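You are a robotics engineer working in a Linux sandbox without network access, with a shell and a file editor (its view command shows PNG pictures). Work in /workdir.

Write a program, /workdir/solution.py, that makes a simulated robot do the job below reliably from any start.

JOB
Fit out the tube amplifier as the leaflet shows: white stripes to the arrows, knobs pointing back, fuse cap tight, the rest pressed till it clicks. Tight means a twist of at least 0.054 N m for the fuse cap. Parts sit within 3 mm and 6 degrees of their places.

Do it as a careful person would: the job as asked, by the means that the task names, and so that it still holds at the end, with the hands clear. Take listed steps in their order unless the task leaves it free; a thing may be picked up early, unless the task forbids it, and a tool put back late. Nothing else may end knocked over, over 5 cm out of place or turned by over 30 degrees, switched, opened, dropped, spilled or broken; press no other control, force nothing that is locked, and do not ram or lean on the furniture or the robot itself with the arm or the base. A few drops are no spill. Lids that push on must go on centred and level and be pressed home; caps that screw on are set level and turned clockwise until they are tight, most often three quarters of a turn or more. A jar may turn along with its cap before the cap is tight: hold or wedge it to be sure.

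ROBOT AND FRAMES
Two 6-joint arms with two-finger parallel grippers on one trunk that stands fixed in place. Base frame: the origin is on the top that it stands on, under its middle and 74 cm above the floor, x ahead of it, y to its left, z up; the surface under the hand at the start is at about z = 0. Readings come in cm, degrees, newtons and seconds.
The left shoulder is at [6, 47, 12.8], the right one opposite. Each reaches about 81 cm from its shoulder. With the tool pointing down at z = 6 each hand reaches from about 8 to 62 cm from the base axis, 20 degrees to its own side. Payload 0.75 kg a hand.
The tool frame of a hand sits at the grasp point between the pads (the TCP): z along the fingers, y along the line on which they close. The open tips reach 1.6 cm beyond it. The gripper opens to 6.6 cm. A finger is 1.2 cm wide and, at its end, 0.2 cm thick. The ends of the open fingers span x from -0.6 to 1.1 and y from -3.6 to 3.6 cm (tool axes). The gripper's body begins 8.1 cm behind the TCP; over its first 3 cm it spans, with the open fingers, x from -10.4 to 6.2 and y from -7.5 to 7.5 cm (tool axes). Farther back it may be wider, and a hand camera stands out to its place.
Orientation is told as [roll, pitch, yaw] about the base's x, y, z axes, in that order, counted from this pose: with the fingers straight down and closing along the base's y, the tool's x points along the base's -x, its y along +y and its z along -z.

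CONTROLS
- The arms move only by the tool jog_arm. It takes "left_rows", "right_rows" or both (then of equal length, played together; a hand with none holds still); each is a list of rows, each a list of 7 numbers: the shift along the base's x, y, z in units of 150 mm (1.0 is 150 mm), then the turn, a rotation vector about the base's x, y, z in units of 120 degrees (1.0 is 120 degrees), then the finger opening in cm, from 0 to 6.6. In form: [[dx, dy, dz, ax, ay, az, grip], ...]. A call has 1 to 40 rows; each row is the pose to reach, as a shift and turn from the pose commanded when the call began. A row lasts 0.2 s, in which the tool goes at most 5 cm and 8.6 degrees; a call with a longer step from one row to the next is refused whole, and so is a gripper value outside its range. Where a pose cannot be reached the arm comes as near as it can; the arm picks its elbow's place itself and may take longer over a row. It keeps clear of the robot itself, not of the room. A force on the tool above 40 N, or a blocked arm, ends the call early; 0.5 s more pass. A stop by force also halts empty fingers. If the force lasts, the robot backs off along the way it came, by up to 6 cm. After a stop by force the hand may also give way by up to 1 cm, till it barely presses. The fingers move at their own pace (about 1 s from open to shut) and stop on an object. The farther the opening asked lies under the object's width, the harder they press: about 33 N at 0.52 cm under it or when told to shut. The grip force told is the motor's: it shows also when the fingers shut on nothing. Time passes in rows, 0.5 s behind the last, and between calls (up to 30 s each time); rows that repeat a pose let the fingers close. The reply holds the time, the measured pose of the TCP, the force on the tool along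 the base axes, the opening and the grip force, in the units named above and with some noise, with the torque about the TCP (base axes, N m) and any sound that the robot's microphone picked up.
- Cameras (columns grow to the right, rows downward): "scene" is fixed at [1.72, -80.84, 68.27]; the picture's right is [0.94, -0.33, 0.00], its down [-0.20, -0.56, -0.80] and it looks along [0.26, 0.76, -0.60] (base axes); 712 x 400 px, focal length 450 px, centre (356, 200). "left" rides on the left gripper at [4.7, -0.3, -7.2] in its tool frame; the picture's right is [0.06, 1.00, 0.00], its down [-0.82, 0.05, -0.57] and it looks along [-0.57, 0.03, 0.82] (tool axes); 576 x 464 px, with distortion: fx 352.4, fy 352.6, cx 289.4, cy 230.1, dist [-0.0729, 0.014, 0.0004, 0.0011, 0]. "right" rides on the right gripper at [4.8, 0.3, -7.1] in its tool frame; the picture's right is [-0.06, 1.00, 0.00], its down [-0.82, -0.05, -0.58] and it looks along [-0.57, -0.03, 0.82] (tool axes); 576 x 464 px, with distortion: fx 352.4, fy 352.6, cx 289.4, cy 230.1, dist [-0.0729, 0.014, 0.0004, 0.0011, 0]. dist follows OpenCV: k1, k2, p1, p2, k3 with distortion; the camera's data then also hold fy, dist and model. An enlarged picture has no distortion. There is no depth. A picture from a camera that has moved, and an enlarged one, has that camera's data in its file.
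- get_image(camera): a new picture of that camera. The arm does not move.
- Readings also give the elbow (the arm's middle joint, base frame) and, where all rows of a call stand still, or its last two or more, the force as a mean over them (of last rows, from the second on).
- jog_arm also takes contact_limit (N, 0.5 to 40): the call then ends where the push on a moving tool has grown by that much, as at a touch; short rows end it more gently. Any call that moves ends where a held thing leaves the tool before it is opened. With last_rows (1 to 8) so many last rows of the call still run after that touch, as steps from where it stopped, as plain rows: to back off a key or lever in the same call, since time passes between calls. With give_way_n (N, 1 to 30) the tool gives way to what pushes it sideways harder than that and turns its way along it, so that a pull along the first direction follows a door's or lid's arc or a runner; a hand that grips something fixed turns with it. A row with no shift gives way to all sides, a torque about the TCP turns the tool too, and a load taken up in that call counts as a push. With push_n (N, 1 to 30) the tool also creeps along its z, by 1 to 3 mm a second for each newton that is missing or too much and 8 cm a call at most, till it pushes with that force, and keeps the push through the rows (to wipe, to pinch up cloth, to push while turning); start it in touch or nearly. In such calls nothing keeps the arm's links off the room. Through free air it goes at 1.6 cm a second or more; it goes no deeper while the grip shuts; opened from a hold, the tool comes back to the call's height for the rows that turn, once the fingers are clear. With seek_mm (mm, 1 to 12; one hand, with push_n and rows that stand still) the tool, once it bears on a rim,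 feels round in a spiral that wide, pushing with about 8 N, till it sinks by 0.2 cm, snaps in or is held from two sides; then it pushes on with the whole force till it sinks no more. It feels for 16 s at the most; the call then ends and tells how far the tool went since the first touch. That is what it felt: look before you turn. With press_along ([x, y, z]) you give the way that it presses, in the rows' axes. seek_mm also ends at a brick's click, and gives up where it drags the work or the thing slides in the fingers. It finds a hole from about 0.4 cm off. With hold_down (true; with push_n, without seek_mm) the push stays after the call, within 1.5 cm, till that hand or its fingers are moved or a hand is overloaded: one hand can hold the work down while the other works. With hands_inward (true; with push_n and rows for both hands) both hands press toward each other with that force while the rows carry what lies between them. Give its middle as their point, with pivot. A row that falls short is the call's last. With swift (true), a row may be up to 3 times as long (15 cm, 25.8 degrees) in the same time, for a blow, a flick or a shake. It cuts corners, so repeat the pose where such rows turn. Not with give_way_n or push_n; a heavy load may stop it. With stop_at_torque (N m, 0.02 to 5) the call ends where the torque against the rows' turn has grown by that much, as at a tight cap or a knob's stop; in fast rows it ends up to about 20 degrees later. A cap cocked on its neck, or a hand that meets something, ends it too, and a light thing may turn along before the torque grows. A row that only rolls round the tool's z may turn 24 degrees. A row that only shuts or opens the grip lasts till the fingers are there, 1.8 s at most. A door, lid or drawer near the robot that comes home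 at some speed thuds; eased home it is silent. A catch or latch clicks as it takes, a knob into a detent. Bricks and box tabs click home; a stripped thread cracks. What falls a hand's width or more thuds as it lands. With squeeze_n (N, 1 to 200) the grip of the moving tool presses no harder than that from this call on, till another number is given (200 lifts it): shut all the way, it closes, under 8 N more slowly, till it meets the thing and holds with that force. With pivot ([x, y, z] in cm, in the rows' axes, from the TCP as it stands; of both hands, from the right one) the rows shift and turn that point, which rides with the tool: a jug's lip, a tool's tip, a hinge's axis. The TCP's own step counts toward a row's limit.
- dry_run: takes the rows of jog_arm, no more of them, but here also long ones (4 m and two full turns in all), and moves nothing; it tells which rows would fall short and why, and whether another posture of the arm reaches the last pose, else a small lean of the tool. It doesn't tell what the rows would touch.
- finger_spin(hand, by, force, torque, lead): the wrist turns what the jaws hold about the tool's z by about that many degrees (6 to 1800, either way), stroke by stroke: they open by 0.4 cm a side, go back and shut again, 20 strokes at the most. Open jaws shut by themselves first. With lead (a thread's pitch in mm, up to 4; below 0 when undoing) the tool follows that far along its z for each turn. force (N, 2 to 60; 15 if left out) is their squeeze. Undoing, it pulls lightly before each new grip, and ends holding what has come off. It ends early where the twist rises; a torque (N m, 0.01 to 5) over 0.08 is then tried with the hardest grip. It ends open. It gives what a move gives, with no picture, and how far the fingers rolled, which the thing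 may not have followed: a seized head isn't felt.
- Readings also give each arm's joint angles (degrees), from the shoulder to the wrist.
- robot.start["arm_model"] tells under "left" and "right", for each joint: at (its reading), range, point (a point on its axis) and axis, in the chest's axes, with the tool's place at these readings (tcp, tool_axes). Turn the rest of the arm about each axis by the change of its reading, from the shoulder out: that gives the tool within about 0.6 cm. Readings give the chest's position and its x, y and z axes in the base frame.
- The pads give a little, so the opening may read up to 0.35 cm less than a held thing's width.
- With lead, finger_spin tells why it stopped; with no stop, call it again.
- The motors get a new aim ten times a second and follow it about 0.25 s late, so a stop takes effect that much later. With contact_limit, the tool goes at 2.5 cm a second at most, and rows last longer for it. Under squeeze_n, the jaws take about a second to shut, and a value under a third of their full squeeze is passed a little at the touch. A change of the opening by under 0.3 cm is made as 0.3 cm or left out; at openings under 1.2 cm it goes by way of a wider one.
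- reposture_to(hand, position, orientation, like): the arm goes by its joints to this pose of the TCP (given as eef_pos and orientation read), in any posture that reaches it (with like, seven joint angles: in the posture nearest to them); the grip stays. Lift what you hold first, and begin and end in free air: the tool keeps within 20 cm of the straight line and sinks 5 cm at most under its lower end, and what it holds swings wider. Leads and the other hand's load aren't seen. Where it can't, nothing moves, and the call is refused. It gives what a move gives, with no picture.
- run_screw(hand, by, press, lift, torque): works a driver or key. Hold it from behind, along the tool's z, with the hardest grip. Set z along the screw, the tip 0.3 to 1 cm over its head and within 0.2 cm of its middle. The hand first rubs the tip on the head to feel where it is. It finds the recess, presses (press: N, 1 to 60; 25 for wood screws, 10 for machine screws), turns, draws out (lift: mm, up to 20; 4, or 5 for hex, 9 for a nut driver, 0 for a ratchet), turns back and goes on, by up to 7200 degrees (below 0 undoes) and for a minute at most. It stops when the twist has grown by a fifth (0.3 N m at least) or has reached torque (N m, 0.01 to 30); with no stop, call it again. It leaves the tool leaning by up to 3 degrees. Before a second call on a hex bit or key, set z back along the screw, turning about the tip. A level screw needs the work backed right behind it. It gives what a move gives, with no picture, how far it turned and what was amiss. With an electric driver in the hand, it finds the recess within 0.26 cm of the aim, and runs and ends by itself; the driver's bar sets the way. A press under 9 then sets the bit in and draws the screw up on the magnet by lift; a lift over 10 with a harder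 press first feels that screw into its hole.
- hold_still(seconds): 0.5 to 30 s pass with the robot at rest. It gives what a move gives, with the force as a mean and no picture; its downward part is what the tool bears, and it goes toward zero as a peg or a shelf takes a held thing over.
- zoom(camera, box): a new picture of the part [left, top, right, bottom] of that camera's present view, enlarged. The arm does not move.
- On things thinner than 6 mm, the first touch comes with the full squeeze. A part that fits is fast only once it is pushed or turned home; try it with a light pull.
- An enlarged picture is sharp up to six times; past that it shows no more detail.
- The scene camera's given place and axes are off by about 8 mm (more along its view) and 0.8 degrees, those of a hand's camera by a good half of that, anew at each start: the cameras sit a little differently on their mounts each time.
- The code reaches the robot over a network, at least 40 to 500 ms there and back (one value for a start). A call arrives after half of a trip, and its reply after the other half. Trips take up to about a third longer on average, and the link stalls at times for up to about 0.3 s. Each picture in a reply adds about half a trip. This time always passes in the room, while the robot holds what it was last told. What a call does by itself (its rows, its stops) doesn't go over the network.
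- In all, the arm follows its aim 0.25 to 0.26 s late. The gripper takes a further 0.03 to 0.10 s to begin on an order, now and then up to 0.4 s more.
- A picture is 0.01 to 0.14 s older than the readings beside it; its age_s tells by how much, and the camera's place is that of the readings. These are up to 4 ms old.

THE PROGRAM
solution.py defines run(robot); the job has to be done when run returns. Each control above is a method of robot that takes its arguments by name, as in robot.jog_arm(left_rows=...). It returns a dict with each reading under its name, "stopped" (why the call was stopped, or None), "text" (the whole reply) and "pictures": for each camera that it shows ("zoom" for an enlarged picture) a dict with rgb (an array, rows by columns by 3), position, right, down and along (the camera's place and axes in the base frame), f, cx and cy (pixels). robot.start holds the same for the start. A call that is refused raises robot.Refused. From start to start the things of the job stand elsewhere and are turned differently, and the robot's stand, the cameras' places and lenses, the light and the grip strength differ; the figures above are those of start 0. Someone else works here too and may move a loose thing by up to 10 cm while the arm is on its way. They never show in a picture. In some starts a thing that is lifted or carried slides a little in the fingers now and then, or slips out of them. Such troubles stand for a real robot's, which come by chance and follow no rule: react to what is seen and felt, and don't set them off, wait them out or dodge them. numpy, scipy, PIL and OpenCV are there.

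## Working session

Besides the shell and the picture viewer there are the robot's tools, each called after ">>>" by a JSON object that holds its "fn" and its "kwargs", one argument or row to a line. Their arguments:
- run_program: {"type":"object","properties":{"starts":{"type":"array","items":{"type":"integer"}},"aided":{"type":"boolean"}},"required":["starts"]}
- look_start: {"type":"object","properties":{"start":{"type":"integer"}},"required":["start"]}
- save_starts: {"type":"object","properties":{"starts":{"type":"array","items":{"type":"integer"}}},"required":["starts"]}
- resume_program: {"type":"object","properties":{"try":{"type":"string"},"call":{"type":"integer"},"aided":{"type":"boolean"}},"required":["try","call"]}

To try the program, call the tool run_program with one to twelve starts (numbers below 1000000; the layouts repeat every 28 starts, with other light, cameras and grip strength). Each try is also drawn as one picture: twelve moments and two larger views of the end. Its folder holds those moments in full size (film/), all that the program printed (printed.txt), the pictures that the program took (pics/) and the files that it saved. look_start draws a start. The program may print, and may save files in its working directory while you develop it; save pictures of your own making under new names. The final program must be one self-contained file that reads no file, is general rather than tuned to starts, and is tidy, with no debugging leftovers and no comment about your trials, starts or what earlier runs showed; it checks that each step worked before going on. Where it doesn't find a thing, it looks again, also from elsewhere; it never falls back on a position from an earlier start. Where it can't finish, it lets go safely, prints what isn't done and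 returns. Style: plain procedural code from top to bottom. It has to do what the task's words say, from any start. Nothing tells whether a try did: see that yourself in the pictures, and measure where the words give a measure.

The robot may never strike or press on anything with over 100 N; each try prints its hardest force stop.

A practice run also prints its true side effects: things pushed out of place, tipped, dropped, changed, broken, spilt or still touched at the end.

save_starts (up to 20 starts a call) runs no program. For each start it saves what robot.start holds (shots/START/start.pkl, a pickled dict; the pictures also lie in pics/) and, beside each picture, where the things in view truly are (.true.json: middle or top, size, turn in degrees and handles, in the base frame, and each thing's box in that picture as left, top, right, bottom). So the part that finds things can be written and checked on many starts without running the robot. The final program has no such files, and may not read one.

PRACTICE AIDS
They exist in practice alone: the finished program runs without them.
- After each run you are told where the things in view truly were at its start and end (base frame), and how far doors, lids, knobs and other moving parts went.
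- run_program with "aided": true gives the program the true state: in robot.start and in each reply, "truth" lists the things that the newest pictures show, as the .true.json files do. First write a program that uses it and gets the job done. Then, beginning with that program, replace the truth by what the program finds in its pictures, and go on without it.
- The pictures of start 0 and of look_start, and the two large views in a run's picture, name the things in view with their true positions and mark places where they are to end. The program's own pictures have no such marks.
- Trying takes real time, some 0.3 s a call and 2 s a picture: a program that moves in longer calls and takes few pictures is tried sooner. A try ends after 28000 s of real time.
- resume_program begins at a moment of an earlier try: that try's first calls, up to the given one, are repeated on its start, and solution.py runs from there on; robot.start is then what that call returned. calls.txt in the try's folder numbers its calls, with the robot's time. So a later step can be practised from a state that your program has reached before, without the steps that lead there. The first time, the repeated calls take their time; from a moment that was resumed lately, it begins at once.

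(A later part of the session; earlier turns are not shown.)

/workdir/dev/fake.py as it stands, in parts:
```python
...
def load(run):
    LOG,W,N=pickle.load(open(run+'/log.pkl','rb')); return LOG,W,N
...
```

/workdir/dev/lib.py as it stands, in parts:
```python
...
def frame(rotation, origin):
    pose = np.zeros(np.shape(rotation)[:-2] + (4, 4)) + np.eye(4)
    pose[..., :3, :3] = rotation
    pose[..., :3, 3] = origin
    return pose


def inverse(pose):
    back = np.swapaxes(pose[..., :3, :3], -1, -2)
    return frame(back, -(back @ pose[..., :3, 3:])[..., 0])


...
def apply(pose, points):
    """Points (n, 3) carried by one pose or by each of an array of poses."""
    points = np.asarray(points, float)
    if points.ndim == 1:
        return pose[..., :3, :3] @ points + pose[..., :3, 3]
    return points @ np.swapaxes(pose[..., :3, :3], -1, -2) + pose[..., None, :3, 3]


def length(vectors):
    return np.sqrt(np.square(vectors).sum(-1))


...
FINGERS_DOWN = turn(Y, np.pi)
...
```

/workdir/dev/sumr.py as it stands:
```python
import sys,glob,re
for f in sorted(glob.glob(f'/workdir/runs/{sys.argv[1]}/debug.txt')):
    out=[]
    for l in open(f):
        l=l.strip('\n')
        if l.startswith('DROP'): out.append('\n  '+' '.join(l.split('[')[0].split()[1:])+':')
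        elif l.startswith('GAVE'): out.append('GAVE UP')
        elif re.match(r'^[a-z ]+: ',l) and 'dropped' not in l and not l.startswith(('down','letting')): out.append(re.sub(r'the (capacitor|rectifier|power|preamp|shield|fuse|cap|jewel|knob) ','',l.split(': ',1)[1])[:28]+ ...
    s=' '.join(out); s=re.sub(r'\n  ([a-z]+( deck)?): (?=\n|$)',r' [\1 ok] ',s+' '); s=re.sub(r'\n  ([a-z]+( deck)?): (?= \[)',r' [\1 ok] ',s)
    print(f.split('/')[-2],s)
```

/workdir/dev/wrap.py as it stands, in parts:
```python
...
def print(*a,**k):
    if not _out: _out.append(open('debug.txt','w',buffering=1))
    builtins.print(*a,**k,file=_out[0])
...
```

>>> {"fn": "run_program", "kwargs": {
  "starts": [225,229,231,238,239,241,242,245,251],
  "aided": true
}}

```text
start 225: the program ran to its end; ended at 2984 s after 1297 calls; force stops 0; side effects: none; picture: runs/050_start225/film.png
truly, at the start (base frame, cm): amplifier chassis middle [22.5, -8.0, 5.9], turned -90.0 degrees; filter capacitor middle [8.6, 30.9, 1.8], turned -49.0 degrees; brown-based rectifier tube middle [37.1, -5.8, 2.1], turned -132.0 degrees; black-based power tube middle [39.3, 1.3, 1.6], turned -138.0 degrees; black-based power tube middle [40.4, 15.3, 1.6], turned -104.0 degrees; small preamp tube middle [38.2, 6.5, 1.0], turned 8.0 degrees; small preamp tube middle [30.8, 33.0, 1.0], turned -134.0 degrees; tube shield middle [37.4, -26.4, 1.4], turned -163.0 degrees; tube shield middle [42.9, -45.6, 1.4], turned -82.0 degrees; fuse cap middle [45.1, -35.8, 1.4], turned -107.0 degrees; pilot lamp jewel middle [9.4, -24.0, 0.9], turned 140.0 degrees; pointer knob middle [20.0, -29.5, 1.0], turned 65.0 degrees; pointer knob middle [22.1, -42.6, 1.0], turned 107.0 degrees; drilled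 tube block middle [22.5, 20.1, 1.0], turned -67.0 degrees
truly, at the end (base frame, cm): amplifier chassis middle [22.5, -8.0, 5.9], turned -90.0 degrees; filter capacitor middle [29.4, -18.0, 9.5], turned -91.0 degrees; brown-based rectifier tube middle [22.3, -20.8, 11.3], turned -90.0 degrees; black-based power tube middle [22.3, -14.0, 10.1], turned -90.0 degrees; black-based power tube middle [22.3, -7.6, 10.1], turned -90.0 degrees; small preamp tube middle [22.3, -1.2, 8.1], turned 150.0 degrees; tube shield middle [22.3, 4.8, 8.2], turned 104.0 degrees; tube shield middle [22.3, -1.2, 8.2], turned 64.0 degrees; fuse cap middle [15.7, -19.2, 7.4], turned -44.0 degrees; pilot lamp jewel middle [15.7, -12.0, 6.3], turned -57.0 degrees; pointer knob middle [15.9, 3.5, 6.6], turned -90.0 degrees; pointer knob middle [15.9, -4.0, 6.6], turned -90.0 degrees; drilled tube block middle [22.6, 20.1, 1.0], turned -67.0 degrees
shield: the shield is not where it was | All parts are fitted. | calls 1298 cpu 138 rss 342

start 229: the program ran to its end; ended at 2919 s after 1240 calls; force stops 0; side effects: none; picture: runs/050_start229/film.png
truly, at the start (base frame, cm): amplifier chassis middle [27.5, -8.0, 5.9], turned -90.0 degrees; filter capacitor middle [13.5, 12.8, 1.8], turned 69.0 degrees; brown-based rectifier tube middle [43.4, 12.2, 2.1], turned -38.0 degrees; black-based power tube middle [42.6, -2.1, 1.6], turned -125.0 degrees; black-based power tube middle [44.6, 6.2, 1.6], turned 84.0 degrees; small preamp tube middle [15.4, 29.0, 1.0], turned -74.0 degrees; small preamp tube middle [25.0, 33.1, 1.0], turned -78.0 degrees; tube shield middle [24.6, -50.9, 1.4], turned 174.0 degrees; tube shield middle [45.5, -36.5, 1.4], turned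 -128.0 degrees; fuse cap middle [13.4, -32.7, 1.4], turned 161.0 degrees; pilot lamp jewel middle [10.8, -14.8, 0.9], turned -94.0 degrees; pointer knob middle [38.5, -31.7, 1.0], turned -27.0 degrees; pointer knob middle [21.1, -28.0, 1.0], turned 29.0 degrees; drilled tube block middle [30.0, 19.1, 1.0], turned -83.0 degrees; amplifier leaflet middle [59.9, -2.8, 13.3], turned -92.0 degrees
truly, at the end (base frame, cm): amplifier chassis middle [27.5, -8.0, 5.9], turned -90.0 degrees; filter capacitor middle [34.3, -18.0, 9.5], turned -91.0 degrees; brown-based rectifier tube middle [27.3, -20.8, 11.3], turned -89.0 degrees; black-based power tube middle [27.3, -14.0, 10.1], turned -89.0 degrees; black-based power tube middle [27.3, -7.6, 10.1], turned -91.0 degrees; small preamp tube middle [27.3, -1.2, 8.1], turned -180.0 degrees; tube shield middle [27.3, -1.2, 8.2], turned -134.0 degrees; tube shield middle [27.3, 4.8, 8.2], turned -166.0 degrees; fuse cap middle [20.7, -19.2, 7.4], turned 97.0 degrees; pilot lamp jewel middle [20.7, -12.0, 6.3], turned 31.0 degrees; pointer knob middle [20.9, 3.5, 6.6], turned -90.0 degrees; pointer knob middle [20.9, -4.0, 6.6], turned -90.0 degrees; drilled tube block middle [30.0, 19.1, 1.0], turned -83.0 degrees
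power: the power is not where it was | All parts are fitted. | calls 1241 cpu 134 rss 330

start 231: the program ran to its end; ended at 2757 s after 1185 calls; force stops 0; side effects: none; picture: runs/050_start231/film.png
truly, at the start (base frame, cm): amplifier chassis middle [32.5, -8.0, 5.9], turned -90.0 degrees; filter capacitor middle [14.3, 32.6, 1.8], turned 121.0 degrees; brown-based rectifier tube middle [34.7, 35.5, 2.1], turned -178.0 degrees; black-based power tube middle [48.9, 19.1, 1.6], turned -70.0 degrees; black-based power tube middle [10.7, 21.5, 1.6], turned 61.0 degrees; small preamp tube middle [41.6, 36.4, 1.0], turned -114.0 degrees; small preamp tube middle [47.4, 23.9, 1.0], turned -16.0 degrees; tube shield middle [49.8, -1.5, 1.4], turned -83.0 degrees; tube shield middle [9.4, -19.7, 1.4], turned 122.0 degrees; fuse cap middle [15.2, -28.6, 1.4], turned -4.0 degrees; pointer knob middle [11.1, -12.4, 1.0], turned -167.0 degrees; pointer knob middle [30.2, -34.5, 1.0], turned -179.0 degrees; drilled tube block middle [34.7, 18.7, 1.0], turned -89.0 degrees; amplifier leaflet middle [66.5, -14.6, 13.3], turned -91.0 degrees
truly, at the end (base frame, cm): amplifier chassis middle [32.5, -8.0, 5.9], turned -90.0 degrees; filter capacitor middle [39.3, -18.0, 9.5], turned -90.0 degrees; brown-based rectifier tube middle [32.3, -20.8, 11.3], turned -90.0 degrees; black-based power tube middle [32.3, -14.0, 10.1], turned -90.0 degrees; black-based power tube middle [32.3, -7.6, 10.1], turned -90.0 degrees; small preamp tube middle [32.3, -1.2, 8.1], turned -75.0 degrees; tube shield middle [32.3, -1.2, 8.2], turned 165.0 degrees; tube shield middle [32.3, 4.8, 8.2], turned -180.0 degrees; fuse cap middle [25.7, -19.2, 7.4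], turned -179.0 degrees; pilot lamp jewel middle [25.7, -12.0, 6.3], turned 46.0 degrees; pointer knob middle [25.9, 3.5, 6.6], turned -90.0 degrees; pointer knob middle [25.9, -4.0, 6.6], turned -90.0 degrees; drilled tube block middle [34.7, 18.7, 1.0], turned -89.0 degrees
preamp: the preamp is no longer where it was seen | All parts are fitted. | calls 1186 cpu 132 rss 334

start 238: the program ran to its end; ended at 3019 s after 1231 calls; force stops 0; side effects: none; picture: runs/050_start238/film.png
truly, at the start (base frame, cm): amplifier chassis middle [21.0, -9.1, 5.9], turned -88.0 degrees; filter capacitor middle [-1.8, 23.9, 1.8], turned 115.0 degrees; brown-based rectifier tube middle [39.6, 9.8, 2.1], turned -14.0 degrees; black-based power tube middle [8.3, 20.4, 1.6], turned -14.0 degrees; black-based power tube middle [15.7, 32.1, 1.6], turned 59.0 degrees; small preamp tube middle [21.7, 10.8, 1.0], turned 170.0 degrees; small preamp tube middle [7.4, 13.4, 1.0], turned 34.0 degrees; tube shield middle [33.4, -30.6, 1.4], turned -114.0 degrees; tube shield middle [36.9, -4.1, 1.4], turned 47.0 degrees; pilot lamp jewel middle [37.4, -37.7, 0.9], turned 162.0 degrees; pointer knob middle [27.4, -40.2, 1.0], turned -75.0 degrees; pointer knob middle [7.2, -31.9, 1.0], turned -151.0 degrees; drilled tube block middle [24.0, 19.5, 1.0], turned -90.0 degrees; amplifier leaflet middle [55.7, -11.5, 13.3], turned -90.0 degrees
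truly, at the end (base frame, cm): amplifier chassis middle [21.0, -9.1, 5.9], turned -88.0 degrees; filter capacitor middle [28.1, -18.8, 9.5], turned -89.0 degrees; brown-based rectifier tube middle [21.2, -21.9, 11.3], turned -87.0 degrees; black-based power tube middle [20.8, -8.7, 10.1], turned -89.0 degrees; black-based power tube middle [21.0, -15.1, 10.1], turned -90.0 degrees; small preamp tube middle [20.6, -2.3, 8.1], turned 18.0 degrees; tube shield middle [20.4, 3.7, 8.2], turned -178.0 degrees; tube shield middle [20.6, -2.3, 8.2], turned 76.0 degrees; fuse cap middle [14.6, -20.5, 7.4], turned 112.0 degrees; pilot lamp jewel middle [14.4, -13.3, 6.3], turned -166.0 degrees; pointer knob middle [14.1, 2.2, 6.6], turned -88.0 degrees; pointer knob middle [14.3, -5.3, 6.6], turned -88.0 degrees; drilled tube block middle [24.0, 19.5, 1.0], turned -90.0 degrees
All parts are fitted. | calls 1232 cpu 130 rss 321

start 239: the program ran to its end; ended at 3080 s after 1202 calls; force stops 0; side effects: none; picture: runs/050_start239/film.png
truly, at the start (base frame, cm): amplifier chassis middle [25.7, -6.7, 5.9], turned -94.0 degrees; filter capacitor middle [31.4, 29.1, 1.8], turned -107.0 degrees; brown-based rectifier tube middle [45.1, 1.7, 2.1], turned -54.0 degrees; black-based power tube middle [22.4, 37.6, 1.6], turned -178.0 degrees; black-based power tube middle [42.1, 21.5, 1.6], turned -19.0 degrees; small preamp tube middle [41.0, 8.5, 1.0], turned 131.0 degrees; small preamp tube middle [38.4, 28.4, 1.0], turned 142.0 degrees; tube shield middle [46.3, -10.7, 1.4], turned -138.0 degrees; tube shield middle [2.8, -28.3, 1.4], turned 49.0 degrees; fuse cap middle [34.6, -40.1, 1.4], turned 167.0 degrees; pilot lamp jewel middle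 [39.3, -34.7, 0.9], turned 151.0 degrees; pointer knob middle [28.8, -31.3, 1.0], turned -51.0 degrees; drilled tube block middle [29.0, 19.5, 1.0], turned -90.0 degrees; amplifier leaflet middle [61.0, -10.2, 13.3], turned -90.0 degrees
truly, at the end (base frame, cm): amplifier chassis middle [25.7, -6.7, 5.9], turned -94.0 degrees; filter capacitor middle [31.8, -17.1, 9.5], turned -92.0 degrees; brown-based rectifier tube middle [24.7, -19.5, 11.3], turned -93.0 degrees; black-based power tube middle [25.5, -6.3, 10.1], turned -94.0 degrees; black-based power tube middle [25.1, -12.7, 10.1], turned -94.0 degrees; small preamp tube middle [25.9, 0.1, 8.1], turned 11.0 degrees; tube shield middle [26.3, 6.1, 8.2], turned 177.0 degrees; tube shield middle [25.9, 0.1, 8.2], turned -169.0 degrees; fuse cap middle [18.2, -17.4, 7.4], turned -155.0 degrees; pilot lamp jewel middle [18.6, -10.3, 6.3], turned 104.0 degrees; pointer knob middle [19.8, 5.2, 6.6], turned -94.0 degrees; pointer knob middle [19.4, -2.3, 6.6], turned -94.0 degrees; drilled tube block middle [29.0, 19.5, 1.0], turned -90.0 degrees
All parts are fitted. | calls 1203 cpu 115 rss 328

start 241: the program ran to its end; ended at 2690 s after 1106 calls; force stops 0; side effects: none; picture: runs/050_start241/film.png
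truly, at the start (base frame, cm): amplifier chassis middle [35.3, -12.0, 5.9], turned -97.0 degrees; glass fuse middle [27.8, 16.1, 2.0], turned -92.0 degrees; filter capacitor middle [15.1, 19.2, 1.8], turned 98.0 degrees; brown-based rectifier tube middle [55.8, 28.6, 2.1], turned 37.0 degrees; black-based power tube middle [22.3, 28.5, 1.6], turned -113.0 degrees; black-based power tube middle [49.7, 12.1, 1.6], turned 171.0 degrees; small preamp tube middle [18.9, 33.0, 1.0], turned -28.0 degrees; small preamp tube middle [20.0, 9.7, 1.0], turned 88.0 degrees; tube shield middle [15.7, -23.6, 1.4], turned -95.0 degrees; tube shield middle [44.5, -44.1, 1.4], turned 134.0 degrees; pilot lamp jewel middle [25.7, -42.6, 0.9], turned -13.0 degrees; pointer knob middle [36.3, -33.3, 1.0], turned -128.0 degrees; drilled tube block middle [35.3, 15.8, 1.0], turned -92.0 degrees; amplifier leaflet middle [64.7, -6.5, 13.3], turned -91.0 degrees
truly, at the end (base frame, cm): amplifier chassis middle [35.3, -12.0, 5.9], turned -97.0 degrees; filter capacitor middle [40.7, -22.8, 9.5], turned -97.0 degrees; brown-based rectifier tube middle [33.6, -24.7, 11.3], turned -97.0 degrees; black-based power tube middle [35.2, -11.6, 10.1], turned -97.0 degrees; black-based power tube middle [34.4, -17.9, 10.1], turned -97.0 degrees; small preamp tube middle [36.0, -5.2, 8.1], turned 178.0 degrees; tube shield middle [36.7, 0.7, 8.2], turned 173.0 degrees; tube shield middle [36.0, -5.2, 8.2], turned 174.0 degrees; fuse cap middle [27.2, -22.3, 7.4], turned 89.0 degrees; pilot lamp jewel middle [28.1, -15.1, 6.3], turned 11.0 degrees; pointer knob middle [30.2, 0.2, 6.6], turned -97.0 degrees; pointer knob middle [29.3, -7.2, 6.6], turned -97.0 degrees; drilled tube block middle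 [35.3, 15.7, 1.0], turned -92.0 degrees
All parts are fitted. | calls 1107 cpu 108 rss 320

start 242: the program ran to its end; ended at 3018 s after 1267 calls; force stops 0; side effects: none; picture: runs/050_start242/film.png
truly, at the start (base frame, cm): amplifier chassis middle [27.2, -5.2, 5.9], turned -89.0 degrees; filter capacitor middle [33.5, 42.9, 1.8], turned -67.0 degrees; brown-based rectifier tube middle [44.8, 34.9, 2.1], turned 60.0 degrees; black-based power tube middle [43.8, 3.7, 1.6], turned -113.0 degrees; black-based power tube middle [15.0, 31.4, 1.6], turned -128.0 degrees; small preamp tube middle [38.8, 15.6, 1.0], turned -7.0 degrees; small preamp tube middle [19.8, 25.4, 1.0], turned -149.0 degrees; tube shield middle [11.6, -13.9, 1.4], turned 90.0 degrees; tube shield middle [34.8, -26.0, 1.4], turned 7.0 degrees; fuse cap middle [23.8, -35.7, 1.4], turned 169.0 degrees; pilot lamp jewel middle [31.2, -35.2, 0.9], turned 74.0 degrees; pointer knob middle [23.0, -26.3, 1.0], turned -89.0 degrees; pointer knob middle [17.1, -32.4, 1.0], turned 108.0 degrees; drilled tube block middle [31.4, 24.3, 1.0], turned -90.0 degrees; amplifier leaflet middle [62.5, 1.1, 13.3], turned -89.0 degrees
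truly, at the end (base frame, cm): amplifier chassis middle [27.2, -5.2, 5.9], turned -89.0 degrees; filter capacitor middle [34.2, -15.0, 9.5], turned -89.0 degrees; brown-based rectifier tube middle [27.3, -18.0, 11.3], turned -90.0 degrees; black-based power tube middle [27.1, -11.2, 10.1], turned -89.0 degrees; black-based power tube middle [27.0, -4.8, 10.1], turned -90.0 degrees; small preamp tube middle [26.9, 1.6, 8.1], turned -58.0 degrees; tube shield middle [26.8, 7.6, 8.2], turned 150.0 degrees; tube shield middle [26.9, 1.6, 8.2], turned -179.0 degrees; fuse cap middle [20.6, -16.5, 7.4], turned 180.0 degrees; pilot lamp jewel middle [20.5, -9.3, 6.3], turned 50.0 degrees; pointer knob middle [20.4, 6.2, 6.6], turned -88.0 degrees; pointer knob middle [20.5, -1.3, 6.6], turned -89.0 degrees; drilled tube block middle [31.4, 24.3, 1.0], turned -90.0 degrees
getting ready: the pictures of the chassis do not fit together | All parts are fitted. | calls 1268 cpu 120 rss 330

start 245: the program ran to its end; ended at 3214 s after 1241 calls; force stops 0; side effects: none; picture: runs/050_start245/film.png
truly, at the start (base frame, cm): amplifier chassis middle [38.8, -8.4, 5.9], turned -92.0 degrees; glass fuse middle [26.5, 19.5, 2.0], turned -90.0 degrees; filter capacitor middle [13.6, 17.3, 1.8], turned 94.0 degrees; brown-based rectifier tube middle [19.6, 5.5, 2.1], turned -68.0 degrees; black-based power tube middle [27.1, 34.2, 1.6], turned 117.0 degrees; black-based power tube middle [7.2, 28.2, 1.6], turned 130.0 degrees; small preamp tube middle [45.0, 20.0, 1.0], turned -8.0 degrees; small preamp tube middle [43.8, 27.9, 1.0], turned 1.0 degrees; tube shield middle [23.7, -36.2, 1.4], turned -155.0 degrees; tube shield middle [38.9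, -46.7, 1.4], turned 14.0 degrees; fuse cap middle [15.2, -36.3, 1.4], turned 152.0 degrees; pilot lamp jewel middle [13.1, -17.4, 0.9], turned -173.0 degrees; pointer knob middle [41.8, -31.6, 1.0], turned -70.0 degrees; pointer knob middle [31.7, -33.4, 1.0], turned -147.0 degrees; drilled tube block middle [34.0, 19.5, 1.0], turned -90.0 degrees; amplifier leaflet middle [64.2, -20.2, 13.3], turned -84.0 degrees
truly, at the end (base frame, cm): amplifier chassis middle [38.8, -8.4, 5.9], turned -92.0 degrees; filter capacitor middle [45.2, -18.6, 9.5], turned -92.0 degrees; brown-based rectifier tube middle [38.1, -21.2, 11.3], turned -92.0 degrees; black-based power tube middle [38.6, -8.0, 10.1], turned -93.0 degrees; black-based power tube middle [38.3, -14.4, 10.1], turned -95.0 degrees; small preamp tube middle [38.8, -1.6, 8.1], turned 19.0 degrees; tube shield middle [39.0, 4.4, 8.2], turned -165.0 degrees; tube shield middle [38.8, -1.6, 8.2], turned 178.0 degrees; fuse cap middle [31.6, -19.3, 7.4], turned -86.0 degrees; pilot lamp jewel middle [31.8, -12.1, 6.3], turned 15.0 degrees; pointer knob middle [32.3, -4.1, 6.6], turned -93.0 degrees; pointer knob middle [32.6, 3.4, 6.6], turned -91.0 degrees; drilled tube block middle [34.1, 19.5, 1.0], turned -90.0 degrees
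All parts are fitted. | calls 1242 cpu 112 rss 341

start 251: the program ran to its end; ended at 2998 s after 1298 calls; force stops 0; side effects: none; picture: runs/050_start251/film.png
truly, at the start (base frame, cm): amplifier chassis middle [18.8, -3.7, 5.9], turned -94.0 degrees; filter capacitor middle [28.2, 35.7, 1.8], turned 91.0 degrees; brown-based rectifier tube middle [3.5, 26.6, 2.1], turned -127.0 degrees; black-based power tube middle [36.6, 14.4, 1.6], turned 98.0 degrees; black-based power tube middle [35.7, 2.0, 1.6], turned -166.0 degrees; small preamp tube middle [13.8, 15.9, 1.0], turned -133.0 degrees; small preamp tube middle [37.0, 22.0, 1.0], turned -35.0 degrees; tube shield middle [11.3, -34.3, 1.4], turned 5.0 degrees; tube shield middle [30.7, -25.6, 1.4], turned 46.0 degrees; fuse cap middle [29.7, -35.8, 1.4], turned -87.0 degrees; pilot lamp jewel middle [25.3, -43.0, 0.9], turned 5.0 degrees; pointer knob middle [2.3, -22.4, 1.0], turned -121.0 degrees; drilled tube block middle [24.0, 24.5, 1.0], turned -90.0 degrees; amplifier leaflet middle [55.4, 8.0, 13.3], turned -86.0 degrees
truly, at the end (base frame, cm): amplifier chassis middle [18.8, -3.7, 5.9], turned -94.0 degrees; filter capacitor middle [24.9, -14.2, 9.5], turned -96.0 degrees; brown-based rectifier tube middle [17.6, -16.5, 11.3], turned -94.0 degrees; black-based power tube middle [18.6, -3.3, 10.1], turned -93.0 degrees; black-based power tube middle [18.2, -9.7, 10.1], turned -93.0 degrees; small preamp tube middle [19.1, 3.1, 8.1], turned -93.0 degrees; tube shield middle [19.1, 3.1, 8.2], turned -19.0 degrees; tube shield middle [19.6, 9.0, 8.2], turned 56.0 degrees; fuse cap middle [11.2, -14.4, 7.4], turned 57.0 degrees; pilot lamp jewel middle [11.7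, -7.2, 6.3], turned -125.0 degrees; pointer knob middle [13.1, 8.2, 6.6], turned -94.0 degrees; pointer knob middle [12.5, 0.7, 6.6], turned -95.0 degrees; drilled tube block middle [24.0, 24.6, 1.0], turned -90.0 degrees
preamp: the preamp is no longer where it was seen | All parts are fitted. | calls 1299 cpu 144 rss 335
```

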